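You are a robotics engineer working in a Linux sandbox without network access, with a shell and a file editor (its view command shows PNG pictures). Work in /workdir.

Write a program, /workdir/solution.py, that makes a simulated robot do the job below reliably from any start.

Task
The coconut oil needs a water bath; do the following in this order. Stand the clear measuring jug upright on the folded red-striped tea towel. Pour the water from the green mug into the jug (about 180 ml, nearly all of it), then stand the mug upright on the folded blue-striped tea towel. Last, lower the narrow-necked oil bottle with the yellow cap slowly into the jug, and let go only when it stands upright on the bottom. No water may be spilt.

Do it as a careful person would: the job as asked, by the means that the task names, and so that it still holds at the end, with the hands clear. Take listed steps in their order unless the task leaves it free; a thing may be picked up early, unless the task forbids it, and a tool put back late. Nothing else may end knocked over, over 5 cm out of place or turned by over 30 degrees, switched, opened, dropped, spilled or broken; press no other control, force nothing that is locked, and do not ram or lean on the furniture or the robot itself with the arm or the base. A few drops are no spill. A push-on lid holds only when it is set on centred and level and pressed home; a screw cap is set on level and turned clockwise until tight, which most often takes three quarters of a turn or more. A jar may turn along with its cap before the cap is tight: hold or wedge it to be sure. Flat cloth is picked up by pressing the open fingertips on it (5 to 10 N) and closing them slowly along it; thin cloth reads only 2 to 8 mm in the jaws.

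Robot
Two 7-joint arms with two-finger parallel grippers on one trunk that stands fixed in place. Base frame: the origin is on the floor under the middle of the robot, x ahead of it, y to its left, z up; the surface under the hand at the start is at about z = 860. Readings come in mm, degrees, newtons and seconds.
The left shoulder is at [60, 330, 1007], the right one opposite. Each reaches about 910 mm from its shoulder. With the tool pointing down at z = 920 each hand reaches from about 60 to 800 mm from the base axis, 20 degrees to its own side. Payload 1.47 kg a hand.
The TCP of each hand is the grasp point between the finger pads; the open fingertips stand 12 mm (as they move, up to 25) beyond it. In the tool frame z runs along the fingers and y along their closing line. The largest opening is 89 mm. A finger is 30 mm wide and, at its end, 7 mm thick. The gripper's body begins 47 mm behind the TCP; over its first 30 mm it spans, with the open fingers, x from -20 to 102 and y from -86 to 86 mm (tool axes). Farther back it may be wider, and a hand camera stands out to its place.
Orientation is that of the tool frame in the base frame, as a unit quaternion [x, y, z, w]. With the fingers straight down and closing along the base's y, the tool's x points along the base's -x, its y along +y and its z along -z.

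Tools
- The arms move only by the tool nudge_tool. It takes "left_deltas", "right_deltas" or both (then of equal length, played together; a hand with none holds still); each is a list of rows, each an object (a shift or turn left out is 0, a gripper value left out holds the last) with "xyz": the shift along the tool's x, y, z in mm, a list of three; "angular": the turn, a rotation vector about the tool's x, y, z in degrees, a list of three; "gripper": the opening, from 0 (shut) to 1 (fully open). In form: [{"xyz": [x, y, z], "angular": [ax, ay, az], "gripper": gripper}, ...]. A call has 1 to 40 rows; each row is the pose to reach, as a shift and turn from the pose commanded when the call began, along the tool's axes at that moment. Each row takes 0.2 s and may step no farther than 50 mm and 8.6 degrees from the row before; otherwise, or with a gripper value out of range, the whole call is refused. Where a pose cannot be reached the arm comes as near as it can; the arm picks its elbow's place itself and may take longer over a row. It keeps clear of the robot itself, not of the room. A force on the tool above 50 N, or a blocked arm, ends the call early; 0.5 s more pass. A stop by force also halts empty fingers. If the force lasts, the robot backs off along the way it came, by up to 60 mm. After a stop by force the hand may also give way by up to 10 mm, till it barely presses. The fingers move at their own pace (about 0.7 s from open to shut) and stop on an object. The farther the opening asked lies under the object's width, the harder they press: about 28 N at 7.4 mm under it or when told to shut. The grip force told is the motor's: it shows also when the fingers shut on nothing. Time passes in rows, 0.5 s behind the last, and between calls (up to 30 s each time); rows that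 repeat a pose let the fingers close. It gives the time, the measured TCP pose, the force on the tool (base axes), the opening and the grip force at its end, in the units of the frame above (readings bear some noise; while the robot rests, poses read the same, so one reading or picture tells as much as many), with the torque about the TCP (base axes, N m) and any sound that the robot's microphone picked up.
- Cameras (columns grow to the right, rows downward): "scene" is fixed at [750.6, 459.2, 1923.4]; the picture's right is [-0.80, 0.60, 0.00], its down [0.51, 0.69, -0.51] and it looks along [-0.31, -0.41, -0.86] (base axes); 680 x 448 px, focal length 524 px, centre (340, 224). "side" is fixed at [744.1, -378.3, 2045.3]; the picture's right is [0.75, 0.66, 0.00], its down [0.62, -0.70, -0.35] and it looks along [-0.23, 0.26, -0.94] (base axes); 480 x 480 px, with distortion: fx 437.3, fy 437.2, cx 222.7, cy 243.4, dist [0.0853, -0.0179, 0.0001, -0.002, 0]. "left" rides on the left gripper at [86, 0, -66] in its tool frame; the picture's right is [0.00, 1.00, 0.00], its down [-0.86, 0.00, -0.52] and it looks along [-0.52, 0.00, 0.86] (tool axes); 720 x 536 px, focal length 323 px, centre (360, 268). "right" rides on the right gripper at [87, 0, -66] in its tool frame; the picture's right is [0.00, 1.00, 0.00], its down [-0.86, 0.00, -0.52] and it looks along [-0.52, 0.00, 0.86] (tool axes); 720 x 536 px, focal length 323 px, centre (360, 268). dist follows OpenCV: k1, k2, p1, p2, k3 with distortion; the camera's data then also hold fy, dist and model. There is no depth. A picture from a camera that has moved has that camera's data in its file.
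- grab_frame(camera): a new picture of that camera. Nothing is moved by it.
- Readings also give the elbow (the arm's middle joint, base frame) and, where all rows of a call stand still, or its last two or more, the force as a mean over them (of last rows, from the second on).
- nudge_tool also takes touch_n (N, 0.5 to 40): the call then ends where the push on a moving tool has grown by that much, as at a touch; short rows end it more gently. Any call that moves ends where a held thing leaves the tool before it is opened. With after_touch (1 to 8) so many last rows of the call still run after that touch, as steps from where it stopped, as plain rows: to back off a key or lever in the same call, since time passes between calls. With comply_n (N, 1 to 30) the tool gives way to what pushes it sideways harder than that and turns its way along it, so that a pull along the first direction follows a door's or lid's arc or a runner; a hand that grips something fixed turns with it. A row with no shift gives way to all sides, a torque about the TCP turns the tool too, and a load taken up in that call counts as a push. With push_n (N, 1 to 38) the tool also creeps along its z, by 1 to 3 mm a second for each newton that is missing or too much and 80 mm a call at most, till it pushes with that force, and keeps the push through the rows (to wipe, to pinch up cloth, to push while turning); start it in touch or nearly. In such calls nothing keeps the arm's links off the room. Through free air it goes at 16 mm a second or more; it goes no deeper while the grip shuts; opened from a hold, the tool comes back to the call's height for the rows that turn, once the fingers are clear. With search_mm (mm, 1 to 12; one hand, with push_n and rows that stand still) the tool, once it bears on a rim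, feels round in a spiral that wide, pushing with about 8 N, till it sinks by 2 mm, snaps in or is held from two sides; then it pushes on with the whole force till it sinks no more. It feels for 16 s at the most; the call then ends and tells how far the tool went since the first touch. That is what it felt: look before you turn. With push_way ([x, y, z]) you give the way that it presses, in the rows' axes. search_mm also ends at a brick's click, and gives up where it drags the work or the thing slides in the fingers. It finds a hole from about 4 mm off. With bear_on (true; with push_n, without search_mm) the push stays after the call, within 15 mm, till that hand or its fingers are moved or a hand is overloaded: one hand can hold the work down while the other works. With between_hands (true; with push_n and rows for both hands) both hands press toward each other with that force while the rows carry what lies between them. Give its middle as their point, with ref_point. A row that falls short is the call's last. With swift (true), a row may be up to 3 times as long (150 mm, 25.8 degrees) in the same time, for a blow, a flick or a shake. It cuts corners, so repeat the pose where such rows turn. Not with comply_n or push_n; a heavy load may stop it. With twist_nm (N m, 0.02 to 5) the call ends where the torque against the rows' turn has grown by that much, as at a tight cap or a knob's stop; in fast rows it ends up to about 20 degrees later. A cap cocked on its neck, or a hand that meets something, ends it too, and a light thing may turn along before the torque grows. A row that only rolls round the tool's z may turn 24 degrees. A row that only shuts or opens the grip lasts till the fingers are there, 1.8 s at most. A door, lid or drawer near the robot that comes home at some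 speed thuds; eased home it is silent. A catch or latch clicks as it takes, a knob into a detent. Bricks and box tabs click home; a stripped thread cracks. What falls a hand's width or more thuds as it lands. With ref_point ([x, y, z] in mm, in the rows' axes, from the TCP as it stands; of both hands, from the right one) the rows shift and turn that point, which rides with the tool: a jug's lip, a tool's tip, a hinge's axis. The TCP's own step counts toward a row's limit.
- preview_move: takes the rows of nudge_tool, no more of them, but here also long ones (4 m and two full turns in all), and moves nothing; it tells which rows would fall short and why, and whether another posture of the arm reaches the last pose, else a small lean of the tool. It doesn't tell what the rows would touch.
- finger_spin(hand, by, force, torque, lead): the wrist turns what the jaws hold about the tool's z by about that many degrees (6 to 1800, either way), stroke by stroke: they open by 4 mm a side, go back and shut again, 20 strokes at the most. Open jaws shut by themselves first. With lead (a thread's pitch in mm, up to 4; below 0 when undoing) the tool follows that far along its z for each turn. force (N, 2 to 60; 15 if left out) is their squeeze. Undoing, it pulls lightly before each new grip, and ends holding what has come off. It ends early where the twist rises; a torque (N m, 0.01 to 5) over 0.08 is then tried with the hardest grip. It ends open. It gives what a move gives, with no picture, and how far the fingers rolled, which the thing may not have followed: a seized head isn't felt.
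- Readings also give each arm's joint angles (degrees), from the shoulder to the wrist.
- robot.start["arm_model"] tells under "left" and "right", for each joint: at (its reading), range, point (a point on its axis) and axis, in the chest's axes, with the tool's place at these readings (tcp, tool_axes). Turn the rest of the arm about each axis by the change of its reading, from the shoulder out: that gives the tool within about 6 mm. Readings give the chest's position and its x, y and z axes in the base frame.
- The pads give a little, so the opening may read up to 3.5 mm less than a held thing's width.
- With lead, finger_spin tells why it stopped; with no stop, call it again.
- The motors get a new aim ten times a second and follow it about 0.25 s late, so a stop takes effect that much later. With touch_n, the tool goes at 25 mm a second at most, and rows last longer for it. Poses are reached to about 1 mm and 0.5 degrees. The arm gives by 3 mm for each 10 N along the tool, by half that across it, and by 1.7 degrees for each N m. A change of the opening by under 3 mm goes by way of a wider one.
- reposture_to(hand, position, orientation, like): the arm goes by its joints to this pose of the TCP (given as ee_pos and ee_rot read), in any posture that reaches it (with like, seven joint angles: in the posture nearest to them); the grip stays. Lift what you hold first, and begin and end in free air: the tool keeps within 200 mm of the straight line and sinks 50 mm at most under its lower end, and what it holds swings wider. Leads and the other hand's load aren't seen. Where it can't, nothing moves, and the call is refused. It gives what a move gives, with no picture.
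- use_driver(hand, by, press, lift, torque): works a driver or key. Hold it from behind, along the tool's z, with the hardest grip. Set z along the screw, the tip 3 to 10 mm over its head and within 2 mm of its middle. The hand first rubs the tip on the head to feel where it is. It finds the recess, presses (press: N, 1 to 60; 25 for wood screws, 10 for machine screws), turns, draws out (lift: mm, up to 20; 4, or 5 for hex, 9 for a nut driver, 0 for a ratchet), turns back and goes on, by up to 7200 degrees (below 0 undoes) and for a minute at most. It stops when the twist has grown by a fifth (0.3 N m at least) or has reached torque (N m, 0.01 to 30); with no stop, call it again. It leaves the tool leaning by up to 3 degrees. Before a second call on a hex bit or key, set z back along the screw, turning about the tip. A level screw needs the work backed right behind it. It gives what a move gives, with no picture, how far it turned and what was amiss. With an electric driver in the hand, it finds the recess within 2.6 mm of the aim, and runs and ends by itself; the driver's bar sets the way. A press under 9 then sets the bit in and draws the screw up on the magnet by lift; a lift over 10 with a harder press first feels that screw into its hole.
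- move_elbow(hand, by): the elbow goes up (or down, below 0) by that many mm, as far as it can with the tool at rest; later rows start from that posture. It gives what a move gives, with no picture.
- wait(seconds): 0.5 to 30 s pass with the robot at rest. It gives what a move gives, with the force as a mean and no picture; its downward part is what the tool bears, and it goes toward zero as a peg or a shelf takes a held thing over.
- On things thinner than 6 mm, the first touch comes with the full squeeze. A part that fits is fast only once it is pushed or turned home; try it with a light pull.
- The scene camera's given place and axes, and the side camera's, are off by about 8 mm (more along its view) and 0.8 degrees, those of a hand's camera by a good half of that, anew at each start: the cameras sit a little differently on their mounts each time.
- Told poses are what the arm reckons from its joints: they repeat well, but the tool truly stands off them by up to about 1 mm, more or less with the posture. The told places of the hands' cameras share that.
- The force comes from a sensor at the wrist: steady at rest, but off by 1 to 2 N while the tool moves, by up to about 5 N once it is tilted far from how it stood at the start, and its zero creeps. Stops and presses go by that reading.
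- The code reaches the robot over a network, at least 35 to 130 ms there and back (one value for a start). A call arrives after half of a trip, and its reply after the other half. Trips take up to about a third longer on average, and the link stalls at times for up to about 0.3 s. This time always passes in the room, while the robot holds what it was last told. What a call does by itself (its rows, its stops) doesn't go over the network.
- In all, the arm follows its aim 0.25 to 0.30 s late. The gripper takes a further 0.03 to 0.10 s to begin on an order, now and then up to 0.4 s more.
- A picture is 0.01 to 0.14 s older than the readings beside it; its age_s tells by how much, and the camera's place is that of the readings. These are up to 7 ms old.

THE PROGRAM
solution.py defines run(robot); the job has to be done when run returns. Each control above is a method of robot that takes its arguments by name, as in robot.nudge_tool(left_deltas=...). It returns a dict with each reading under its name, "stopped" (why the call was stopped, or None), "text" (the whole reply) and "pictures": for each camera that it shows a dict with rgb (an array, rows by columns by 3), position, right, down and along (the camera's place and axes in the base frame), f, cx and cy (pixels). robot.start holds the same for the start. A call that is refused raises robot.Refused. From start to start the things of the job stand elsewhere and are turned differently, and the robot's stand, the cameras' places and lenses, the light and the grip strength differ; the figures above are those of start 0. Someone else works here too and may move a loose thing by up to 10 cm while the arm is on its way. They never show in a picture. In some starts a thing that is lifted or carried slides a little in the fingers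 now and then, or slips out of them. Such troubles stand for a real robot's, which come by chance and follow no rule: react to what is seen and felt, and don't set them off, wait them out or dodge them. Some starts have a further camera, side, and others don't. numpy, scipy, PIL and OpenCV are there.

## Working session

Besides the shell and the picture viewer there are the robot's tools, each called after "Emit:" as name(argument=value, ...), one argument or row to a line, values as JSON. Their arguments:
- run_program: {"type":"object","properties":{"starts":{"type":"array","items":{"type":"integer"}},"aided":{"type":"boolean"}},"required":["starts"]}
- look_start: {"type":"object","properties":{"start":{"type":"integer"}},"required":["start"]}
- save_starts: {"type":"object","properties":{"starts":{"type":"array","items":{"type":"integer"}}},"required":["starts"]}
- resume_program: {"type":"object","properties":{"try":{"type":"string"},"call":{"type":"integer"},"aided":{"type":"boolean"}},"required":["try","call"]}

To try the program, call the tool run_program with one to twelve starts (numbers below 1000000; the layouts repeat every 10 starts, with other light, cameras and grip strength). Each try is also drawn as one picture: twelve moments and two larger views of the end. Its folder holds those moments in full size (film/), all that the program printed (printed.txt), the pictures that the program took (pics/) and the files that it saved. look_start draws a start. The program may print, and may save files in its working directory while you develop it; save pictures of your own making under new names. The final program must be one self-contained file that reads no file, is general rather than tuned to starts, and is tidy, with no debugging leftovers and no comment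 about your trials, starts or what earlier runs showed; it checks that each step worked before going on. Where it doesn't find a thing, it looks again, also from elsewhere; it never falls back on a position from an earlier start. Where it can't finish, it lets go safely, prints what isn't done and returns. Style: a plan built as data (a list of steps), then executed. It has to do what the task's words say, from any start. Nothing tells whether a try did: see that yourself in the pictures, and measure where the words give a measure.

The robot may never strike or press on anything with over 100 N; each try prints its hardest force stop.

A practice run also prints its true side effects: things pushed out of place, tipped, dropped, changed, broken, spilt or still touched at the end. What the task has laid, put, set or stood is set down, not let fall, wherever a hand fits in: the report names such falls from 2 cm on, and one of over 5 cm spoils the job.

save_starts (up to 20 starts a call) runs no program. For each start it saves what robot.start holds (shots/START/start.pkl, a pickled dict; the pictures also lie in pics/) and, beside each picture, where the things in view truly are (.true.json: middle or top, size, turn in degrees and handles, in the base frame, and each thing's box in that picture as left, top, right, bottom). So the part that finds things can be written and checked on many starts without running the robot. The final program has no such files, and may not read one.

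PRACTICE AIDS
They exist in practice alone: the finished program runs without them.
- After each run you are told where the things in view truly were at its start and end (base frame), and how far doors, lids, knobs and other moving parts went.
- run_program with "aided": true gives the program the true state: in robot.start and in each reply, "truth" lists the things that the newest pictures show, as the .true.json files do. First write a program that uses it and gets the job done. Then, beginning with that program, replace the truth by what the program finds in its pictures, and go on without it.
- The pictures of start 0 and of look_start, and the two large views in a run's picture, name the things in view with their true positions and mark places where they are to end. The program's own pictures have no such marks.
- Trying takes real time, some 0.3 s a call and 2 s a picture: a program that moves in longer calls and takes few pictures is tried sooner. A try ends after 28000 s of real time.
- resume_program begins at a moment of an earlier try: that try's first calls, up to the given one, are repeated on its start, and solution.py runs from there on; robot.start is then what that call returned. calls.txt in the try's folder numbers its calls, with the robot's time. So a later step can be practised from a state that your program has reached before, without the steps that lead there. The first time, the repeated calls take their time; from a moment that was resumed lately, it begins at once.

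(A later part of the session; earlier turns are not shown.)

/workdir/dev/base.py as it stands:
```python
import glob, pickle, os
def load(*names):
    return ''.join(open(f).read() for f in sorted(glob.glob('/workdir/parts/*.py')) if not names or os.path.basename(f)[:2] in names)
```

```bash
cd /workdir; cat parts/40_hand.py parts/50_plan.py
```

```text
# ---------------------------------------------------------------- moving a hand

class Hand:
    """One arm with its gripper and camera. Both hands share the newest readings."""

    def __init__(self, robot, side, readings):
        self.robot, self.side, self.readings = robot, side, readings
        self.chain = Chain(robot.start, side)
        self.outward = np.sign(self.chain.shoulder[1])
        self.mount, self.tare = np.zeros(6), np.zeros(3)

    def read(self, name):
        return np.array(self.readings[f"{self.side}_{name}"], float)

    @property
    def pose(self):
        return pose(self.read("ee_pos"), Rotation.from_quat(self.read("ee_rot")).as_matrix())

    @property
    def joints(self):
        return np.radians(self.read("joint angles"))

    @property
    def width(self):
        return float(self.read("width"))

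    def send(self, control, **arguments):
        """Calls a control of the robot and tells why it stopped early, if it did."""
        reply = control(**arguments)
        self.readings.update(reply)
        return reply["stopped"]

    def play(self, poses, **options):
        back = np.linalg.inv(self.pose)
        rows = [{"xyz": (back @ each)[:3, 3].tolist(),
                 "angular": Rotation.from_matrix((back @ each)[:3, :3]).as_rotvec(degrees=True).tolist()}
                for each in poses]
        return self.send(self.robot.nudge_tool, **{f"{self.side}_deltas": rows}, **options)

    def move(self, *waypoints, pace=FREE, **options):
        """Goes through the poses, starting and ending gently; pace is in mm and degrees a second."""
        path = [self.pose, *waypoints]
        lengths = [max(np.divide(gap(a, b), pace)) + 1e-6 for a, b in zip(path, path[1:])]
        marks = np.concatenate([[0.0], np.cumsum(lengths)])
        calls = int(np.ceil(marks[-1] / (32 * ROW_TIME)))
        rows = int(np.ceil(marks[-1] / calls / ROW_TIME))
        speeds = np.concatenate([[0.33, 0.67], np.ones(max(rows - 2, 0)), [0.67, 0.33, 0.0]])
        for call in range(calls):
            times = marks[-1] * (call + np.cumsum(speeds) / speeds.sum()) / calls
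            legs = np.clip(np.searchsorted(marks, times) - 1, 0, len(lengths) - 1)
            stopped = self.play([between(path[i], path[i + 1], (t - marks[i]) / lengths[i])
                                 for i, t in zip(legs, times)], **options)
            if stopped:
                return stopped
        return None

    def open_to(self, width):
        return self.send(self.robot.nudge_tool, **{f"{self.side}_deltas": [{"gripper": min(width / FULL_WIDTH, 1.0)}]})

    def force(self, seconds=0.6):
        self.send(self.robot.wait, seconds=seconds)
        return self.read("mean force")

    def go(self, *waypoints, pace=FREE):
        """A move through free air, which has to arrive."""
        if max(gap(self.pose, waypoints[-1])) > 1.0 or len(waypoints) > 1:
            stopped = self.move(*waypoints, pace=pace)
            if stopped or max(gap(self.pose, waypoints[-1])) > 10.0:
                raise Mishap(f"the {self.side} hand did not arrive: {stopped or 'out of reach'}")

    def travel(self, goal, joints):
        """Goes to the pose by the straight way through the joints' space, and ends in that posture."""
        self.go(*self.chain.forward(np.array(self.chain.swing(self.joints, joints)))[0][:-1], goal)
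        if np.degrees(np.abs(self.joints - joints).max()) > 8.0:
            self.send(self.robot.reposture_to, hand=self.side, position=goal[:3, 3].tolist(),
                      orientation=Rotation.from_matrix(goal[:3, :3]).as_quat().tolist(),
                      like=np.degrees(joints).tolist())
            self.force()


# ---------------------------------------------------------------- planning

class Clutter:
    """Whatever else stands on the counter, as the distance to it from any point."""
    CELL = 10.0
    CORNER = np.array([100.0, -1000.0, COUNTER])
    CELLS = (100, 200, 75)

    def __init__(self, points):
        self.points = points
        cells = np.round((points - self.CORNER) / self.CELL).astype(int)
        cells = cells[((cells >= (0, 0, 4)) & (cells < self.CELLS)).all(1)]
        hits = np.zeros(self.CELLS, int)
        np.add.at(hits, tuple(cells.T), 1)
        solid = np.flip(np.logical_or.accumulate(np.flip(hits >= 4, 2), 2), 2)
        patches, _ = ndimage.label(solid[..., 0], np.ones((3, 3)))
        solid &= (np.bincount(patches.ravel())[patches] >= 15)[..., None]
        self.field = self.CELL * ndimage.distance_transform_edt(~solid)

    def without(self, things):
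        return Clutter(self.points[post_distance(self.points, sum(map(posts_of, things), [])) > 18])

    def distance(self, points):
        cells = np.moveaxis((points - self.CORNER) / self.CELL, -1, 0)
        return ndimage.map_coordinates(self.field, cells, order=1, mode="nearest")


def posts_of(thing):
    """Upright cylinders (x, y, radius, bottom, top) round a thing and its handle."""
    shape, frame = thing.shape, thing.now
    posts = [(*frame[:2, 3], shape.radius, frame[2, 3], frame[2, 3] + shape.height)]
    if shape.handle:
        line = placed(frame, shape.handle_line)
        posts.append((*line[:, :2].mean(0), 22.0, frame[2, 3], line[:, 2].max() + 6))
    return posts


def post_distance(points, posts):
    x, y, radius, bottom, top = np.array(posts).T
    beside = np.hypot(points[..., :1] - x, points[..., 1:2] - y) - radius
    beyond = np.maximum(bottom - points[..., 2:], points[..., 2:] - top)
    return (np.hypot(beside.clip(0), beyond.clip(0)) + np.maximum(beside, beyond).clip(None, 0)).min(-1)


class Rehearsal:
    """Plays an arm's moves in thought, many at once, and prices them; what cannot be done costs infinity."""

    def __init__(self, chain, width, clutter, posts):
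        self.chain, self.hand, self.clutter, self.posts = chain, hand_balls(width), clutter, posts

    def room(self, balls):
        points = balls[..., :3]
        return np.minimum(self.clutter.distance(points), post_distance(points, self.posts)) - balls[..., 3]

    def price(self, q, load=None):
        """Prices of the joints' stops and of the room left round the links, the hand and the load."""
        tool, points, _ = self.chain.forward(q)
        parts = [(self.chain.margin(q), 6.0, 35.0)]
        for balls, least, ample in ((link_balls(points), 15.0, 90.0), (moved_balls(tool, self.hand), 4.0, 45.0)):
            over_counter = np.where(balls[..., 0] > 200, balls[..., 2] - balls[..., 3] - COUNTER, np.inf)
            parts.append((np.minimum(self.room(balls), over_counter).min(1), least, ample))
        parts.append((self.room(moved_balls(tool, load)).min(1) if load is not None else np.full(len(q), np.inf),
                      -8.0, 45.0))
        return np.column_stack([np.where(left < least, np.inf, 6 * ((ample - left).clip(0) / (ample - least)) ** 2)
                                for left, least, ample in parts])

    def swing(self, q, goals):
        """The price of going from one posture to each of the goals by the joints."""
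        return np.max([self.price(each) for each in self.chain.swing(q, goals)], axis=0).sum(1)

    def follow(self, q, cost, stops, loads=None):
        """Follows the stops (routes by stops of tool poses); gives the last postures and the grown costs."""
        q, cost, worst = q.copy(), cost.copy(), np.zeros((len(q), 4))
        start = self.chain.forward(q)[0]
        for end in np.swapaxes(stops, 0, 1):
            live = np.isfinite(cost + worst.sum(1))
            if not live.any():
                break
            distance, angle = gap(start[live], end[live])
            steps = int(np.ceil(max(distance.max() / 40, angle.max() / 12, 1e-3)))
            for share in np.linspace(0.0, 1.0, steps + 1)[1:]:
                after, miss = self.chain.solve(q[live], between(start[live], end[live], share), 3)
                swung = np.degrees(np.abs(after - q[live]).max(1))
                strain = swung / np.maximum(distance / 4 + angle, 10.0) * steps
                price = self.price(after, None if loads is None else loads[live])
                price[:, 0] += np.where((miss > 1.0) | (strain > 4.0), np.inf, (strain - 1.8).clip(0) ** 2)
                cost[live] += 0.004 * swung + 0.03 * price.sum(1)
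                q[live], worst[live] = after, np.maximum(worst[live], price)
            start = end
        return q, cost + worst.sum(1)


def grasps_for(shape):
    """Tool poses in the thing's own frame, and how much less each is liked than the best."""
    if shape is JUG:
        # A pinch along the flared wall, away from the handle and the spout.
        flare = np.degrees(np.arctan((shape.rim[0] - shape.foot[0]) / shape.height))
        return [(pose(56.0 * heading(at) + 122.0 * UP,
                      turn(heading(at + 90.0), flare) @ pointing(at + way, pitch, True)), (90.0 - pitch) / 10)
                for at, way, pitch in product((-135, -112, -90, -67, -45, 45, 67, 90, 112, 135), (-90, 90), (90, 70))]
    if shape is MUG:
        # As deep as the gripper's body lets the rim come, and with the handle clear of both fingers.
        depth = {pitch: min((41 - shape.radius * np.cos(np.radians(pitch))) / np.sin(np.radians(pitch)), 36.0)
                 for pitch in (55.0, 65.0, 75.0, 90.0)}
        return [(pose(UP * (shape.height - depth[pitch]), pointing(azimuth, pitch)), abs(np.sin(np.radians(azimuth))))
                for azimuth, pitch in product((-45, -30, 0, 30, 45, 150, 165, 180, 195, 210), depth)]
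    # The fingertips end at the cap's lower edge, above the bottle's shoulder.
    lowest = {pitch: fingertip(shape.jaws) * np.sin(np.radians(pitch)) + 15 * np.cos(np.radians(pitch))
              for pitch in (35.0, 50.0, 65.0, 90.0)}
    return [(pose(UP * (shape.foot[1] - 5 + lowest[pitch]), pointing(azimuth, pitch, True)), (90.0 - pitch) / 60)
            for azimuth, pitch in product(range(0, 360, 15), lowest)]


@dataclass
class Routes:
    """Ways to carry a thing: its frames on the way and at the end, each routes by stops."""
    way: np.ndarray
    ending: np.ndarray
    cost: np.ndarray
    choice: list


def routes_to(start, endings, costs, choices, rise):
    """Low routes from the start to above the first frame of each ending, coming in rise mm over that."""
    parts = []
    for lift, detour in ((26.0, 0.0), (26.0, -110.0), (26.0, 110.0), (60.0, 0.0), (170.0, 0.0)):
        goals = endings[:, 0]
        low = max(start[2, 3], COUNTER + TOWEL_THICKNESS + lift)
        over = at_height(goals, np.maximum(goals[:, 2, 3] + rise, low))
        span = (start[:3, 3] - goals[:, :3, 3]) * (1, 1, 0)
        beside = shifted(over, unit(span) * np.minimum(np.linalg.norm(span, axis=1, keepdims=True), 160.0))
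        first = np.broadcast_to(upright(at_height(start, low)), goals.shape)
        last = at_height(beside, low)
        middle = shifted(between(first, last, 0.5), detour * np.cross(UP, unit(span)))
        parts.append((np.stack([first, middle, last, beside, over], 1), costs + lift / 25 + abs(detour) / 100))
    ways, prices = zip(*parts)
    return Routes(np.concatenate(ways), np.concatenate([endings] * len(parts)), np.concatenate(prices),
                  choices * len(parts))


def standing_routes(start, spots, costs, rise, turns=range(-135, 181, 45)):
    """Routes that end with the thing upright on one of the spots, turned any way."""
    choices = list(product(range(len(spots)), turns))
    endings = np.array([[pose(spots[spot], turn(UP, bearing(start[:3, 0]) + by))] for spot, by in choices])
    return routes_to(start, endings, np.array([costs[spot] + abs(by) / 180 for spot, by in choices]), choices, rise)


def pouring_frames(jug, lip, way, clearance, tilts):
    """Frames of the mug as it tips over its lip (a direction in its own frame) into the jug, toward way."""
    inside = 38.0
    edge = pose(-MUG.rim[0] * heading(lip) - UP * MUG.height)
    frames = []
    for tilt in tilts:
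        slope = np.radians(np.clip(tilt, 1e-3, 90.0))
        above = JUG.height + np.interp(tilt, (70, 105), (20, clearance)) + min(MUG.height * np.cos(slope), inside / np.tan(slope))
        place = jug[:3, 3] + UP * above - heading(way) * (JUG.rim[0] - inside)
        frames.append(pose(place, turn(heading(way + 90.0), tilt) @ turn(UP, way - lip)) @ edge)
    return np.array(frames)


def pouring_routes(start, in_hand, jug):
    """Routes that end by tipping the mug away from the hand, over a lip clear of its handle and the fingers."""
    away = bearing(np.cross(in_hand[1, :3], UP))
    lips = sorted((side for side in (0.0, -20.0, 20.0, -40.0, 40.0) if abs(wrapped(away + side)) > 64), key=abs)[:1]
    choices = [(away + side, way, clearance) for side, way, clearance in product(lips, range(0, 360, 20), (22.0, 38.0))]
    if not choices:
        return None
    endings = np.array([pouring_frames(jug, *choice, (0.0, *POUR_TILTS)) for choice in choices])
    costs = np.array([abs(lip - away) / 30 + clearance / 10 for lip, _, clearance in choices])
    return routes_to(start, endings, costs, choices, 6.0)


def price_routes(rehearsal, shape, options):
    """Prices each (posture, cost so far, in_hand, routes); gives the best price, option and route."""
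    index = [(number, route) for number, option in enumerate(options) for route in range(len(option[3].cost))]
    q, cost, in_hand = (np.array([options[number][part] for number, _ in index]) for part in range(3))
    way, ending, extra = (np.concatenate([getattr(option[3], part) for option in options])
                          for part in ("way", "ending", "cost"))
    to_tool = np.linalg.inv(in_hand)[:, None]
    q, cost = rehearsal.follow(q, cost + extra, way @ to_tool, moved_balls(in_hand, shape.balls))
    _, cost = rehearsal.follow(q, cost, ending @ to_tool)
    return cost.min(), *index[cost.argmin()]
```

```bash
cd /workdir; cat parts/60_job.py parts/70_steps.py dev/hooks.py
```

```text
# ---------------------------------------------------------------- the robot at the counter

class Job:
    """What the robot knows of the counter, and the skills that the steps are made of."""

    def __init__(self, robot):
        self.robot = robot
        readings = dict(robot.start)
        self.hands = [Hand(robot, side, readings) for side in ("left", "right")]
        self.things, self.towels, self.clutter = {}, {}, None
        self.nearest = None   # the least x at which something was seen lying on the counter
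        self.pours, self.looked_over = [], False

    def other(self, hand):
        return self.hands[self.hands[0] is hand]

    def held(self):
        return [thing for thing in self.things.values() if thing.holder]

    def free_hands(self):
        return [hand for hand in self.hands if all(thing.holder is not hand for thing in self.held())]

    # ------------------------------------------------------------ seeing

    def view(self, hand):
        picture = self.robot.grab_frame(camera=hand.side)["pictures"][hand.side]
        other = self.other(hand)
        balls = np.vstack([link_balls(other.chain.forward(other.joints[None])[1])[0] * (1, 1, 1, 0.85),
                           moved_balls(other.pose, hand_balls(other.width))])
        return View(picture, hand.mount, [placed(hand.pose, part) for part in finger_boxes(hand.width)], balls)

    def views(self):
        return [self.view(hand) for hand in self.hands]

    def masked(self, views, sought=None):
        """The views, less what other things hide of the sought one, or of the counter."""
        def hides(thing, view):
            if sought is None or thing is sought:
                return sought is None
            ranges = [np.linalg.norm((each.now[:3, 3] - view.origin)[:2]) for each in (thing, sought)]
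            return bool(thing.holder) or ranges[0] < ranges[1] - 50

        return [view.behind([placed(thing.now, thing.shape.hull) for thing in self.things.values()
                             if hides(thing, view)]) for view in views]

    def level_at(self, frame):
        on_towel = any(np.abs(placed(np.linalg.inv(towel), frame[None, :3, 3])[0, :2]).max() < TOWEL_SIDE / 2
                       for towel in self.towels.values())
        return COUNTER + TOWEL_THICKNESS * on_towel

    def spot(self, shape, views, area, level):
        """The shape's frame if the views show it standing in the area, else None."""
        frame, score = find_standing(views, shape, area, level)
        if abs(self.level_at(frame) - level) > 10:
            frame, score = find_standing(views, shape, area_around(frame, 40), self.level_at(frame))
        log('spot', shape.name, frame, score)
        return frame if score > 0.42 else None

    def locate(self, thing, views):
        """Finds the thing anew, from elsewhere if need be, and tells how far it is from where it was."""
        before, thing.seen = thing.frame, False
        for reach, sight in ((135, lambda: views), (220, lambda: self.look_round(before))):
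            seen = self.masked(sight(), thing)
            frame = self.spot(thing.shape, seen, area_around(before, reach), before[2, 3])
            if frame is not None:
                break
        else:
            raise Mishap(f"the {thing.shape.name} is not seen standing")
        thing.seen_at(frame, seen)
        distance, angle = gap(before, thing.frame)
        if distance > 20:
            self.clutter = self.clutter.without([thing])
        return distance + angle / 2

    def locate_towel(self, colour, views):
        """Tells whether the towel has been moved; if it seems so, it is measured anew from several places."""
        before = self.towels[colour]
        frame, score = find_towel(self.masked(views), colour, area_around(before, 120))
        log('towel', colour, frame, score)
        if score > 0.2 and gap(before, frame)[0] < (18 if score > 0.5 else 28):
            return False
        frame, score = find_towel(self.masked(views + self.look_round(before)), colour, area_around(before, 200))
        log('towel', colour, frame, score)
        if score < 0.2:
            raise Mishap(f"the {colour} towel is not seen")
        self.towels[colour] = frame
        return gap(before, frame)[0] > 12

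    def look_round(self, target):
        """Views of the target from other places, by each hand that is free."""
        views = []
        for hand in self.free_hands():
            for ahead in (440.0, 300.0):
                self.watch(hand, target, *(thing.now for thing in self.held()), ahead=ahead)
                views.append(self.view(hand))
        return views

    def check_grip(self, thing, view=None):
        """Measures how far the upright thing has slid down between the fingers since they shut."""
        hand = thing.holder
        slide, score = find_slide(view or self.view(hand), thing.shape, hand.pose @ thing.gripped)
        if score > 0.2:
            thing.in_hand = np.linalg.inv(hand.pose) @ shifted(hand.pose @ thing.gripped, -UP * slide)
        log('grip', thing, slide, score)
        return gap(thing.gripped, thing.in_hand)[0]

    # ------------------------------------------------------------ moving

    def rehearsal(self, hand, width, *but):
        other = self.other(hand)
        balls = np.vstack([link_balls(other.chain.forward(other.joints[None])[1])[0, 3::2],
                           moved_balls(other.pose, np.array([(0, 0, -30, 75), (20, 0, -110, 85.0)]))])
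        posts = [(x, y, radius, z - radius, z + radius) for x, y, z, radius in balls] + [STAND]
        posts += [post for thing in self.things.values() if thing.shape not in but and thing.holder is not hand
                  for post in posts_of(thing)]
        return Rehearsal(hand.chain, width, self.clutter, posts)

    def watch(self, hand, target, *clear_of, ahead=340.0):
        """Takes the empty hand up, to its own side of the frames given, and turns its camera on the target."""
        least = np.clip(max([hand.outward * frame[1, 3] + 340 for frame in clear_of], default=0), 300, 560)
        goals = np.array([pose((ahead, hand.outward * side, 1280.0), pointing(azimuth, pitch, True)) for side, azimuth, pitch
                          in product(np.arange(least, 561, 130), range(-90, 91, 15), (10.0, 25.0, 40.0, 55.0, 70.0))])
        sight = unit(placed(np.linalg.inv(goals), target[None, :3, 3] + 70 * UP)[:, 0] - CAMERA_PLACE)
        slant = np.degrees(np.arccos(-(goals[:, 2, :3] * sight).sum(1)))
        q, miss = hand.chain.postures(goals)
        cost = (np.degrees(np.arccos(sight @ BEST_SIGHT)) + np.abs(slant - 35)) / 10 + 0.5 * np.abs(q[:, ::2]).sum(1) + miss
        likeliest = np.argsort(cost)[:80]
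        goals, q, cost = goals[likeliest], q[likeliest], cost[likeliest]
        if hand.pose[2, 3] < HOVER - 10:
            hand.go(at_height(hand.pose, HOVER))
        for lift in (0.0, 70.0, 70.0):
            hand.go(shifted(hand.pose, UP * lift))
            price = cost + self.rehearsal(hand, FULL_WIDTH).swing(hand.joints, q)
            if np.isfinite(price.min()):
                return hand.travel(goals[price.argmin()], q[price.argmin()])
        raise Mishap(f"the {hand.side} hand has no free way up")

    def plan_grasp(self, hand, thing, routes_for):
        """The grasp (in the thing's frame) and the posture over it from which the carry goes best."""
        grasps, cost = map(np.array, zip(*grasps_for(thing.shape)))
        tools = thing.frame @ grasps
        hovers = at_height(tools, np.maximum(tools[:, 2, 3] + 70, HOVER))
        high, miss = hand.chain.postures(hovers)
        cost = np.where(miss < 1.0, cost, np.inf) + self.rehearsal(hand, thing.shape.opening).swing(hand.joints, high)
        low, cost = self.rehearsal(hand, thing.shape.opening, thing.shape).follow(high, cost, tools[:, None])
        usable = [(number, routes_for(thing.frame, np.linalg.inv(grasps[number])))
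                  for number in np.argsort(cost) if np.isfinite(cost[number])]
        usable = [each for each in usable if each[1] is not None][:16]
        if not usable:
            return None
        options = [(low[number], cost[number], np.linalg.inv(grasps[number]), routes) for number, routes in usable]
        price, option, route = price_routes(self.rehearsal(hand, thing.shape.jaws, thing.shape), thing.shape, options)
        best = usable[option][0]
        log('grasp', hand.side, thing.shape.name, len(usable), price, tools[best], usable[option][1].choice[route])
        return (grasps[best], hovers[best], high[best]) if np.isfinite(price) else None

    def plan_carry(self, thing, routes_for):
        """The best route for the held thing as (way, ending, choice), or None."""
        hand, routes = thing.holder, routes_for(thing.now, thing.in_hand)
        if routes is None:
            return None
        price, _, best = price_routes(self.rehearsal(hand, hand.width), thing.shape,
                                      [(hand.joints, 0.0, thing.in_hand, routes)])
        log('carry', price, routes.choice[best], routes.way[best][0][2, 3])
        return (routes.way[best], routes.ending[best], routes.choice[best]) if np.isfinite(price) else None

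    # ------------------------------------------------------------ handling

    def pick(self, thing, target, routes_for):
        """Takes the thing in a grasp that suits the routes to the target, and lifts it a little."""
        for other in self.held():
            self.put_aside(other, other.holder)
        self.looked_over = False
        for hand in sorted(self.hands, key=lambda each: np.linalg.norm(each.chain.shoulder - thing.frame[:3, 3])):
            self.watch(self.other(hand), target, target, thing.frame)
            self.watch(hand, thing.frame)
            self.locate(thing, self.views())
            plan = self.plan_grasp(hand, thing, routes_for)
            if plan:
                break
        else:
            raise Mishap(f"no hand has a way to carry the {thing.shape.name}")
        grasp, hover, posture = plan
        hand.open_to(thing.shape.opening)
        hand.travel(hover, posture)
        above = thing.shape.height - grasp[2, 3] + 40
        for height in [above] * int(hover[2, 3] - thing.frame[2, 3] - grasp[2, 3] > above + 20) + [0.0]:
            if self.locate(thing, [self.view(hand)]) > 20:
                raise Mishap(f"the {thing.shape.name} has been moved")
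            hand.go(at_height(thing.frame @ grasp, hand.pose[2, 3]), pace=GENTLE)
            if height:
                hand.go(shifted(thing.frame @ grasp, UP * height), pace=CARRY)
        if hand.move(thing.frame @ grasp, pace=GENTLE, touch_n=4.0):
            raise Mishap(f"the fingers met something on their way to the {thing.shape.name}")
        hand.tare = hand.force()
        hand.open_to(0.0)
        log('closed', hand.width, hand.read('grip_force'), hand.read('wrist_force'), hand.read('ft_torque'))
        if abs(hand.width - thing.shape.jaws) > min(6.0, 0.6 * thing.shape.jaws):
            raise Mishap(f"the fingers did not shut on the {thing.shape.name}")
        thing.holder, thing.seen = hand, False
        thing.in_hand = thing.gripped = np.linalg.inv(grasp)
        self.carry(thing, shifted(thing.now, 25 * UP), pace=GENTLE)
        log('weight', hand.tare - hand.force(), hand.read('ft_torque'))
        if self.check_grip(thing) > 10:
            self.set_down(thing, thing.frame)
            raise Mishap(f"the {thing.shape.name} slid in the fingers")

    def carry(self, thing, *frames, pace=CARRY, **options):
        """Moves the held thing through the frames; tells whether a touch ended the move."""
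        hand = thing.holder
        stopped = hand.move(*(frame @ np.linalg.inv(thing.in_hand) for frame in frames), pace=pace, **options)
        if stopped:
            hand.force()
        log('carried', bool(stopped), hand.width, thing)
        if hand.width < 0.45 * thing.shape.jaws:
            thing.left_at(self.level_at(thing.now))
            raise Mishap(f"the {thing.shape.name} slipped out of the fingers")
        if stopped and "touch_n" not in options:
            raise Mishap(f"a move with the {thing.shape.name} was stopped: {stopped}")
        return bool(stopped)

    def set_down(self, thing, goal, leeway=12.0):
        """Lowers the thing slowly till it stands at the goal, lets go and lifts the hand away."""
        hand, top = thing.holder, thing.now[2, 3]
        self.carry(thing, at_height(goal, top), pace=GENTLE, touch_n=8.0)
        hanging = hand.force()[2]
        if not self.carry(thing, at_height(goal, min(top, goal[2, 3] + 10)), pace=GENTLE, touch_n=4.0):
            hanging = hand.force()[2]
            self.carry(thing, shifted(goal, -10 * UP), pace=CREEP, touch_n=3.0)
        for _ in range(8):
            if hand.force()[2] > hanging + 1.2:
                break
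            self.carry(thing, shifted(thing.now, -0.8 * UP), pace=CREEP)
        else:
            raise Mishap(f"the {thing.shape.name} found nothing to stand on")
        self.check_grip(thing)
        log('down', thing.now[2, 3] - goal[2, 3], hand.force()[2] - hanging)
        if thing.now[2, 3] > goal[2, 3] + leeway:
            self.carry(thing, shifted(thing.now, 20 * UP), pace=GENTLE)
            raise Mishap(f"the {thing.shape.name} touched down too early")
        thing.left_at(goal[2, 3])
        hand.open_to(thing.shape.opening)
        hand.go(shifted(hand.pose, 65 * UP), pace=GENTLE)
        hand.go(at_height(hand.pose, max(hand.pose[2, 3], HOVER)))

    def put_aside(self, thing, *hands):
        """Stands the held thing on bare counter, where the hands reach it."""
        hand = thing.holder
        spots = grid(((self.nearest, 640.0), (-490.0, 491.0)), 35.0).reshape(-1, 2)
        spots = np.column_stack([spots, np.full(len(spots), COUNTER)])
        room = self.rehearsal(hand, hand.width).room(np.column_stack([spots + 30 * UP, np.zeros(len(spots))]))
        for towel in self.towels.values():
            room = np.minimum(room, np.abs(placed(np.linalg.inv(towel), spots)[:, :2]).max(1) - TOWEL_SIDE / 2 + 25)
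        reach = np.max([np.linalg.norm(spots - each.chain.shoulder, axis=1) for each in hands], axis=0)
        cost = np.where(room > 85, reach / 100 - room.clip(0, 150) / 30, np.inf)
        best = np.argsort(cost)[:12]
        route = self.plan_carry(thing, lambda start, _: standing_routes(start, spots[best], cost[best], 26.0))
        if route is None:
            raise Mishap(f"there is no free place for the {thing.shape.name}")
        self.carry(thing, *route[0])
        self.check_grip(thing)
        self.set_down(thing, route[1][0])

    def recover(self):
        """After a mishap: empty hands open and go straight up."""
        for hand in self.free_hands():
            if hand.pose[2, 3] < HOVER + 30:
                hand.open_to(min(max(hand.width + 10, JUG.opening), FULL_WIDTH))
                hand.move(at_height(hand.pose, max(hand.pose[2, 3] + 60, HOVER)), pace=CARRY)

    def let_go(self):
        """Stands whatever is held on the counter, or else on what is below it, and lifts the hands."""
        for thing in self.held():
            with suppress(Mishap, self.robot.Refused):
                self.put_aside(thing, thing.holder)
        for thing in self.held():
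            with suppress(Mishap, self.robot.Refused):
                self.set_down(thing, upright(at_height(thing.now, self.level_at(thing.now))), leeway=np.inf)
        self.recover()


# ---------------------------------------------------------------- the steps

def survey(job):
    """Calibrates both hand cameras, finds the things and maps the clutter round them."""
    for hand in job.hands:
        goal = pose((400.0, hand.outward * 380, 1290.0), pointing(0.0, 60.0, True))
        hand.travel(goal, hand.chain.postures(goal[None])[0][0])
    overview, points = [], []
    for hand in job.hands:
        rest, groups = hand.pose, []
        for group in SURVEY:
            groups.append([])
            for (x, y, z), azimuth, pitch in group:
                hand.go(pose((x, hand.outward * y, z), pointing(hand.outward * azimuth, pitch, True)))
                groups[-1].append(job.view(hand))
        hand.go(rest)
        hand.mount, matches = calibrate(sum(groups, []))
        log('mount', hand.mount, matches)
        if matches < 150:
            raise Mishap(f"the {hand.side} camera could not be calibrated")
        overview += [group[0] for group in groups]
        points += [surface_points(*group) for group in groups if len(group) == 3]
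    for colour in ("red", "blue"):
        job.towels[colour], score = find_towel(overview, colour, WORK_AREA)
        log('towel', colour, job.towels[colour], score)
        if score < 0.4:
            raise Mishap(f"the {colour} towel was not found")
    for shape in (JUG, MUG, BOTTLE):
        frame = job.spot(shape, overview, WORK_AREA, COUNTER)
        if frame is None:
            raise Mishap(f"the {shape.name} was not found")
        job.things[shape] = Thing(shape, frame)
        job.things[shape].seen_at(frame, overview)
    job.nearest = min(frame[0, 3] for frame in [*job.towels.values(), *(thing.frame for thing in job.things.values())])
    job.clutter = Clutter(np.vstack(points)).without(job.things.values())
    log('points', job.clutter.points)


def has_surveyed(job):
    return job.clutter is not None


def stand_on_towel(job, shape, colour):
    thing = job.things[shape]

    def routes_for(start, _):
        return standing_routes(start, [job.towels[colour][:3, 3]], [0.0], 26.0)

    if thing.holder:
        job.check_grip(thing)
        if job.plan_carry(thing, routes_for) is None:
            job.put_aside(thing, *job.hands)
    if not thing.holder:
        job.pick(thing, job.towels[colour], routes_for)
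    job.locate_towel(colour, job.views())
    route = job.plan_carry(thing, routes_for)
    if route is None:
        raise Mishap(f"there is no way to the {colour} towel")
    job.carry(thing, *route[0])
    views = job.views()
    job.check_grip(thing, views[job.hands.index(thing.holder)])
    if job.locate_towel(colour, views):
        raise Mishap(f"the {colour} towel has been moved")
    job.set_down(thing, route[1][0])
    job.locate(thing, job.views())


def stands_on_towel(job, shape, colour):
    thing = job.things[shape]
    return thing.seen and gap(thing.frame, job.towels[colour])[0] < 30


def bring_over(job, thing, vessel, routes_for):
    """Takes the thing to above the vessel, and gives the route that it came by."""
    if not thing.holder:
        job.pick(thing, vessel.frame, routes_for)
    watcher = job.other(thing.holder)
    if job.locate(vessel, [job.view(watcher)]) < 20:
        route = job.plan_carry(thing, routes_for)
        if route is None:
            job.put_aside(thing, *job.hands)
            raise Mishap(f"there is no way for the {thing.shape.name} to the {vessel.shape.name}")
        job.carry(thing, *route[0][:-1])
        job.check_grip(thing)
        job.carry(thing, *route[0][-2:])
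        if job.locate(vessel, job.views()) < 20:
            return route
    raise Mishap(f"the {vessel.shape.name} has been moved")


def pour(job, source, vessel):
    mug, jug = job.things[source], job.things[vessel]
    way, _, choice = bring_over(job, mug, jug, lambda start, in_hand: pouring_routes(start, in_hand, jug.frame))
    if job.check_grip(mug) > 12:
        job.put_aside(mug, mug.holder)
        raise Mishap("the mug has slid too far in the fingers to be tipped")
    hand, frames = mug.holder, pouring_frames(jug.frame, *choice, (0.0, *POUR_TILTS))
    job.carry(mug, frames[0], pace=GENTLE)
    full = hand.force(2.0)
    job.carry(mug, *frames[1:3])
    job.carry(mug, *frames[3:], pace=POURING)
    log('pouring', hand.force(2.5) - full)
    job.carry(mug, *frames[-2::-1])
    job.pours.append((hand.force(2.0) - full)[2] / 0.00981)
    log('poured', job.pours)
    job.carry(mug, *way[:1:-1])


def has_poured(job, source, vessel):
    """Going by the mug's loss of weight, nearly all has left it, or tipping it once more brought nothing."""
    total = sum(job.pours)
    return total > 0.8 * WATER_ML or (total > 0.5 * WATER_ML and job.pours[-1] < 0.15 * WATER_ML)


def lower_into(job, shape, vessel):
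    bottle, jug = job.things[shape], job.things[vessel]

    def routes_for(start, _):
        return standing_routes(start, [jug.frame[:3, 3] + UP * JUG_FLOOR], [0.0], JUG.height + 28, range(-90, 91, 30))

    _, ending, _ = bring_over(job, bottle, jug, routes_for)
    job.check_grip(bottle)
    job.set_down(bottle, pose(jug.frame[:3, 3] + UP * JUG_FLOOR, ending[0][:3, :3]))
    job.locate(bottle, job.views())


def stands_in(job, shape, vessel):
    bottle, jug = job.things[shape], job.things[vessel]
    return bottle.seen and gap(bottle.frame, jug.frame)[0] < 25


def look_over(job):
    """Takes the hands clear and looks whether everything still stands where it was put."""
    for hand in job.hands:
        job.watch(hand, min((thing.frame for thing in job.things.values()),
                            key=lambda frame: np.linalg.norm(frame[:3, 3] - hand.chain.shoulder)))
    views = job.views()
    for thing in job.things.values():
        job.locate(thing, views)
    for colour in job.towels:
        job.locate_towel(colour, views)
    job.looked_over = True


def has_looked_over(job):
    return job.looked_over


@dataclass(frozen=True)
class Step:
    words: str
    do: callable
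    holds: callable
    on: tuple = ()


PLAN = [
    Step("find the things", survey, has_surveyed),
    Step("stand the jug on the red towel", stand_on_towel, stands_on_towel, (JUG, "red")),
    Step("pour the mug's water into the jug", pour, has_poured, (MUG, JUG)),
    Step("stand the mug on the blue towel", stand_on_towel, stands_on_towel, (MUG, "blue")),
    Step("lower the bottle into the jug", lower_into, stands_in, (BOTTLE, JUG)),
    Step("take the hands clear and look it all over", look_over, has_looked_over),
]


def run(robot):
    """Works on the first step of the plan that does not hold, until all of them do."""
    job, tries = Job(robot), Counter()
    while step := next((step for step in PLAN if not step.holds(job, *step.on)), None):
        tries[step] += 1
        if tries[step] > 6:
            job.let_go()
            print("Not done: " + "; ".join(left.words for left in PLAN[PLAN.index(step):]))
            return
        try:
            log('STEP', step.words)
            step.do(job, *step.on)
        except (Mishap, robot.Refused) as trouble:
            print(f"{step.words}: {trouble}")
            job.recover()
    print("All is done.")


# ---------------------------------------------------------------- DEV ONLY
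import pickle as _pk, time as _time, traceback as _tb
_print, _LOG = print, open('log.txt', 'w')
def _w(*a): _print(*a, file=_LOG, flush=True)
def print(*a): _print(*a); _w('>>>', *a)
np.set_printoptions(precision=1, suppress=True, linewidth=170)
_D = dict(views=[], truth={}, t=0.0, calls=0, job=None, t0=_time.time())
def _truth(T):
    o = {}
    for x in T or []:
        n = x['name']
        if n == 'folded tea towel': n = 'red' if x['centre'][1] < 150 else 'blue'
        n = {'measuring jug': 'jug', 'oil bottle': 'bottle', 'jug': None}.get(n, n)
        if n in ('jug', 'mug', 'bottle', 'red', 'blue'):
            off = {'jug': 15, 'mug': 19}.get(n, 0)
            o[n] = (np.r_[x['centre'][:2], x['foot_top_z'][0]] - off * heading(x['yaw']), x['yaw'], x['tilt'], np.array(x['centre']))
    return o
def _f(a):
    if isinstance(a, Thing):
        c = placed(a.now, np.array([[{'jug': 15, 'mug': 19}.get(a.shape.name, 0), 0, {'jug': 72.5, 'mug': 47.5, 'bottle': 100.5}[a.shape.name]]]))[0]
        t = _D['truth'].get(a.shape.name)
        tilt = np.degrees(np.arccos(np.clip(a.now[2, 2], -1, 1)))
        return f"{a.shape.name} foot {a.now[:3, 3].round()} tilt {tilt:.0f}" + (f" | true-est {t[3] - c} tilt {t[2]}" if t else '')
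    if isinstance(a, np.ndarray) and a.shape == (4, 4):
        if a[2, 2] > 0.99: return f"{a[:3, 3]} yaw {bearing(a[:3, 0]):.0f}"
        return f"{a[:3, 3]} az {bearing(np.cross(a[:3,1],UP)):.0f} pitch {np.degrees(np.arcsin(-a[2, 2])):.0f}"
    return f"{a:.2f}" if isinstance(a, float) else str(a)
def log(tag, *a):
    if tag == 'points': _D['points'] = a[0].astype('f4'); return
    if tag == 'snap':
        if _D['truth']: a[0].views()
        return
    extra = ''
    if tag in ('spot', 'handle', 'towel') and a[0] in _D['truth']:
        t = _D['truth'][a[0]]; extra = f"ERR {a[1][:3, 3] - t[0]}" + (f" yaw {wrapped(bearing(a[1][:3, 0]) - t[1]):.0f}" if tag == 'handle' else '') + (f" TILT {t[2]}" if t[2] else '')
    _w(f"[{_D['t']:.0f}s #{_D['calls']} v{len(_D['views'])}]", tag, *map(_f, a), extra)
class _Spy:
    def __init__(s, r): s.r = r; s.start = r.start; s.Refused = r.Refused
    def __getattr__(s, n):
        def f(**k):
            out = getattr(s.r, n)(**k); _D['calls'] += 1
            if out.get('truth'):
                new = _truth(out['truth'])
                for name, t in new.items():
                    old = _D['truth'].get(name); held = any(x.holder and x.shape.name == name for x in _D['job'].things.values())
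                    if old is not None and not held and np.linalg.norm(old[0] - t[0]) > 4: _w(f"   TRUTH #{_D['calls']} {name} {old[0]} -> {t[0]} yaw {old[1]} -> {t[1]} tilt {t[2]}")
                _D['truth'].update(new)
            _D['t'] = out.get('time_s', _D['t'])
            for key in out:
                if not key.startswith(('left_', 'right_', 'chest', 'time_s', 'text', 'stopped', 'pictures', 'truth', 'taken', 'left joints', 'right joints')): _w(f"   NOTE #{_D['calls']}", key, out[key])
            if out['stopped']: _w(f"   STOP #{_D['calls']}", out['stopped'].replace("the force on the tool changed by as much as was asked; the commanded pose now lies on the row's line, as far along as the tool got", 'touch'))
            return out
        return f
_view, _init, _run = Job.view, Job.__init__, run
def _v(job, hand):
    v = _view(job, hand)
    _D['views'].append(dict(picture={**v.picture, 'rgb': None}, call=_D['calls'], side=hand.side, boxes=list(v.boxes), balls=v.balls, T=hand.pose, width=hand.width, truth=dict(_D['truth']), t=_D['t'],
        things={s.name: (x.now, x.holder.side if x.holder else None) for s, x in job.things.items()}, towels=dict(job.towels), gripped={s.name: x.gripped for s, x in job.things.items()}))
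    return v
def _i(job, robot): _init(job, robot); _D['job'] = job
Job.view, Job.__init__ = _v, _i
def run(robot):
    _D["truth"].update(_truth(robot.start.get("truth")))
    try: _run(_Spy(robot))
    except Exception: print(_tb.format_exc())
    _pk.dump(dict(views=_D['views'], points=_D.get('points'), mount={h.side: h.mount for h in _D['job'].hands}, start={k: v for k, v in robot.start.items() if k != 'pictures'}), open('dev.pkl', 'wb'))
    print('real', round(_time.time() - _D['t0']), 'cpu', round(_time.process_time()))
```

```bash
cd /workdir; cat dev/rv.py dev/ov.py dev/resume.py show.sh; cat exp/e3.py; ls runs; ls runs/013_start1 runs/013_start1/film; nproc; free -g
```

```text
# exec after load(): views of a run
import pickle, glob, json, os
def run_views(run):
    D = pickle.load(open(f'/workdir/runs/{run}/dev.pkl', 'rb'))
    files = sorted(f for f in glob.glob(f'/workdir/runs/{run}/pics/*.png') if not os.path.basename(f).startswith('000_'))
    files.sort(key=lambda f: int(os.path.basename(f).split('_')[0]))
    assert len(files) == len(D['views']), (len(files), len(D['views']))
    def get(i):
        m = D['views'][i]
        pic = dict(m['picture'], rgb=cv2.imread(files[i])[..., ::-1])
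        v = View(pic, D['mount'][m['side']], m['boxes'], m['balls']); v.meta = m; v.file = files[i]
        return v
    return D, get
def draw(v, shape, frame, col=(0, 255, 255), im=None, up=1):
    if im is None: im = cv2.resize(v.rgb[..., ::-1], None, fx=up, fy=up, interpolation=cv2.INTER_CUBIC).copy()
    for c in (shape.foot, shape.rim):
        for p in (v.project(placed(frame, circle(*c, 40))) + .5) * up: cv2.circle(im, (int(p[0]), int(p[1])), 1, col, -1)
    if shape.handle:
        for p in (v.project(placed(frame, shape.handle_line)) + .5) * up: cv2.circle(im, (int(p[0]), int(p[1])), 1, col, -1)
    return im
import sys; sys.path.insert(0,'/workdir/dev'); sys.path.insert(0,'/workdir')
from base import *
from mont import mont
exec(load('00','10','20','30'))
def truth(T):
    o={}
    for x in T:
        n=x['name']
        if n=='folded tea towel': n='red' if x['centre'][1]<150 else 'blue'
        if n=='measuring jug': o['jug']=pose(np.r_[x['centre'][:2],x['foot_top_z'][0]]-15*heading(x['yaw']),turn(UP,x['yaw']))
        elif n=='mug': o['mug']=pose(np.r_[x['centre'][:2],x['foot_top_z'][0]]-19*heading(x['yaw']),turn(UP,x['yaw']))
        elif n=='oil bottle': o['bottle']=pose(np.r_[x['centre'][:2],x['foot_top_z'][0]],turn(UP,x['yaw']))
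        elif n in('red','blue'): o[n]=pose(np.r_[x['centre'][:2],860],turn(UP,x['yaw']))
    return o
def crop(v,curves,pad=25,size=480,cols=None):
    px=[v.project(np.asarray(c,float)) for c in curves]; a=np.vstack(px); c=(a.min(0)+a.max(0))/2; h=(a.max(0)-a.min(0)).max()/2+pad
    k=size/(2*h); M=np.array([[k,0,-k*(c[0]-h)],[0,k,-k*(c[1]-h)]])
    im=cv2.warpAffine(v.rgb[...,::-1].copy(),M,(size,size),flags=cv2.INTER_CUBIC)
    for i,p in enumerate(px):
        for q in p@M[:,:2].T+M[:,2]: cv2.circle(im,tuple(np.round(q*4).astype(int)),5,(cols[i] if cols else (255,0,255)),-1,cv2.LINE_AA,2)
    return im
def ortho(v,frame,u0,u1,w0,w1,k=3,off=0,grid=20):
    U,W=np.meshgrid(np.arange(u0,u1,1/k),np.arange(w1,w0,-1/k))
    px=v.project(placed(frame,np.stack([U,0*U+off,W],-1)))
    im=cv2.remap(v.rgb[...,::-1].copy(),px[...,0].astype('f4'),px[...,1].astype('f4'),cv2.INTER_CUBIC)
    for u in range(int(np.ceil(u0/grid))*grid,u1,grid):
        for w in range(int(np.ceil(w0/grid))*grid,w1,grid):
            cv2.circle(im,(int((u-u0)*k),int((w1-w)*k)),2,(0,255,255) if u and w else (0,0,255),-1)
    return im

def mkview(s,M,start=None):
    w=s['all'][s['cam']][2] if 'all' in s else 88.8
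    balls=[]
    if 'all' in s and start is not None:
        for h,(T,q,wd) in s['all'].items():
            balls.append(link_balls(Chain(start,h).forward(q[None])[1])[0])
            if h!=s['cam']: balls.append(moved_balls(T,hand_balls(wd)))
    return View(s,M[s['cam']],[placed(s['T'],b) for b in finger_boxes(w)],np.vstack(balls) if balls else ())

def _restore(robot, name, view, poured=0.0):
    D = _pk.load(open(f'/workdir/runs/{name}/dev.pkl', 'rb')); m = D['views'][view]
    robot.start = {**D['start'], **robot.start}
    _D['truth'] = {**m['truth'], **_truth(robot.start.get('truth'))}
    def init(job, robot):
        _init(job, robot); _D['job'] = job
        H = {h.side: h for h in job.hands}
        for s in H: H[s].mount = D['mount'][s]
        job.towels = dict(m['towels']); job.pours = [poured] * (poured > 0); job.clutter = Clutter(D['points']); job.nearest = 424.0; _D['points'] = D['points']
        for sh in (JUG, MUG, BOTTLE):
            F, h = m['things'][sh.name]; t = m['truth'][sh.name]
            job.things[sh] = x = Thing(sh, pose(F[:3, 3], turn(UP, t[1])), H.get(h), m['gripped'][sh.name], m['gripped'][sh.name], not h)
            x.evidence = handle_belief(x.frame, 3.0)
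    Job.__init__ = init
#!/bin/bash
# show.sh run from-pattern count
grep -v "scores\|touch$" runs/$1/log.txt | sed 's/np.float64//; s/ \+/ /g; s/foot //; s/true-est/te/; s/carried False/c/; s/carried True/cT/; s/\. / /g; s/\.\]/]/g' | grep -m1 -A$3 -- "$2" | cut -c1-140
def _exp(robot):
    job = Job(robot)
    mug, jug = job.things[MUG], job.things[JUG]
    hand = mug.holder
    hand.force(); job.view(hand)
    def down(op):
        T = hand.pose
        hand.move(shifted(T, -15 * UP), pace=GENTLE); hand.move(shifted(T, -35 * UP), pace=CREEP, touch_n=5.0)
        mug.holder = None; hand.open_to(op); hand.go(shifted(hand.pose, 70 * UP))
    down(89)
    def dia(az, pitch, depth): return pose(UP * (95 - depth), pointing(az, pitch))
    tests = [('dia55', dia(180, 55, 23), 89, 180), ('dia65', dia(180, 65, 27), 89, 180), ('dia75', dia(180, 75, 32), 89, 180), ('dia90', dia(180, 90, 36), 89, 180),
             ('side60', pose(heading(90.) * 36.5 + UP * 82, pointing(180, 60)), 36, 180), ('back90', pose(heading(-70.) * 36.5 + UP * 82, pointing(200, 90)), 36, 110)]
    for name, g, op, lip in tests:
        t = _D['truth']['mug']; F = pose(t[0], turn(UP, t[1])); T = F @ g
        hand.open_to(op); hand.go(shifted(T, 60 * UP)); hand.go(T, pace=CARRY); hand.open_to(0.0)
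        mug.holder, mug.in_hand = hand, np.linalg.inv(g)
        F1 = shifted(F, 50 * UP)
        job.carry(mug, F1, pace=CARRY)
        piv = pose(F1[:3, 3] + 60 * UP)
        F2 = piv @ pose(np.zeros(3), turn(heading(t[1] + lip + 90.), 40.)) @ np.linalg.inv(piv) @ F1
        job.carry(mug, F2); hand.force(2.0); log(name, mug, hand.width)
        job.carry(mug, shifted(F, 25 * UP)); down(op)
_run = _exp
_run2 = run
def run(robot):
    _restore(robot, '009_start2', 32); _run2(robot)
002_start0
003_start2
004_start1
004_start2
004_start4
005_start1
005_start2
006_start2
007_start2
008_start1
008_start2
009_start1
009_start2
010_start2
011_start2
012_start2
013_start0
013_start1
013_start3
013_start4
013_start5
013_start6
runs/013_start1:
calls.txt
dev.pkl
film
film.png
log.txt
pics
printed.txt
solution.py

runs/013_start1/film:
00_0s.png
01_26s.png
02_43s.png
03_75s.png
04_101s.png
05_122s.png
06_159s.png
07_189s.png
08_245s.png
09_312s.png
10_366s.png
11_433s.png
2
               total        used        free      shared  buff/cache   available
Mem:               3           0           3           0           0           3
Swap:              0           0           0
```

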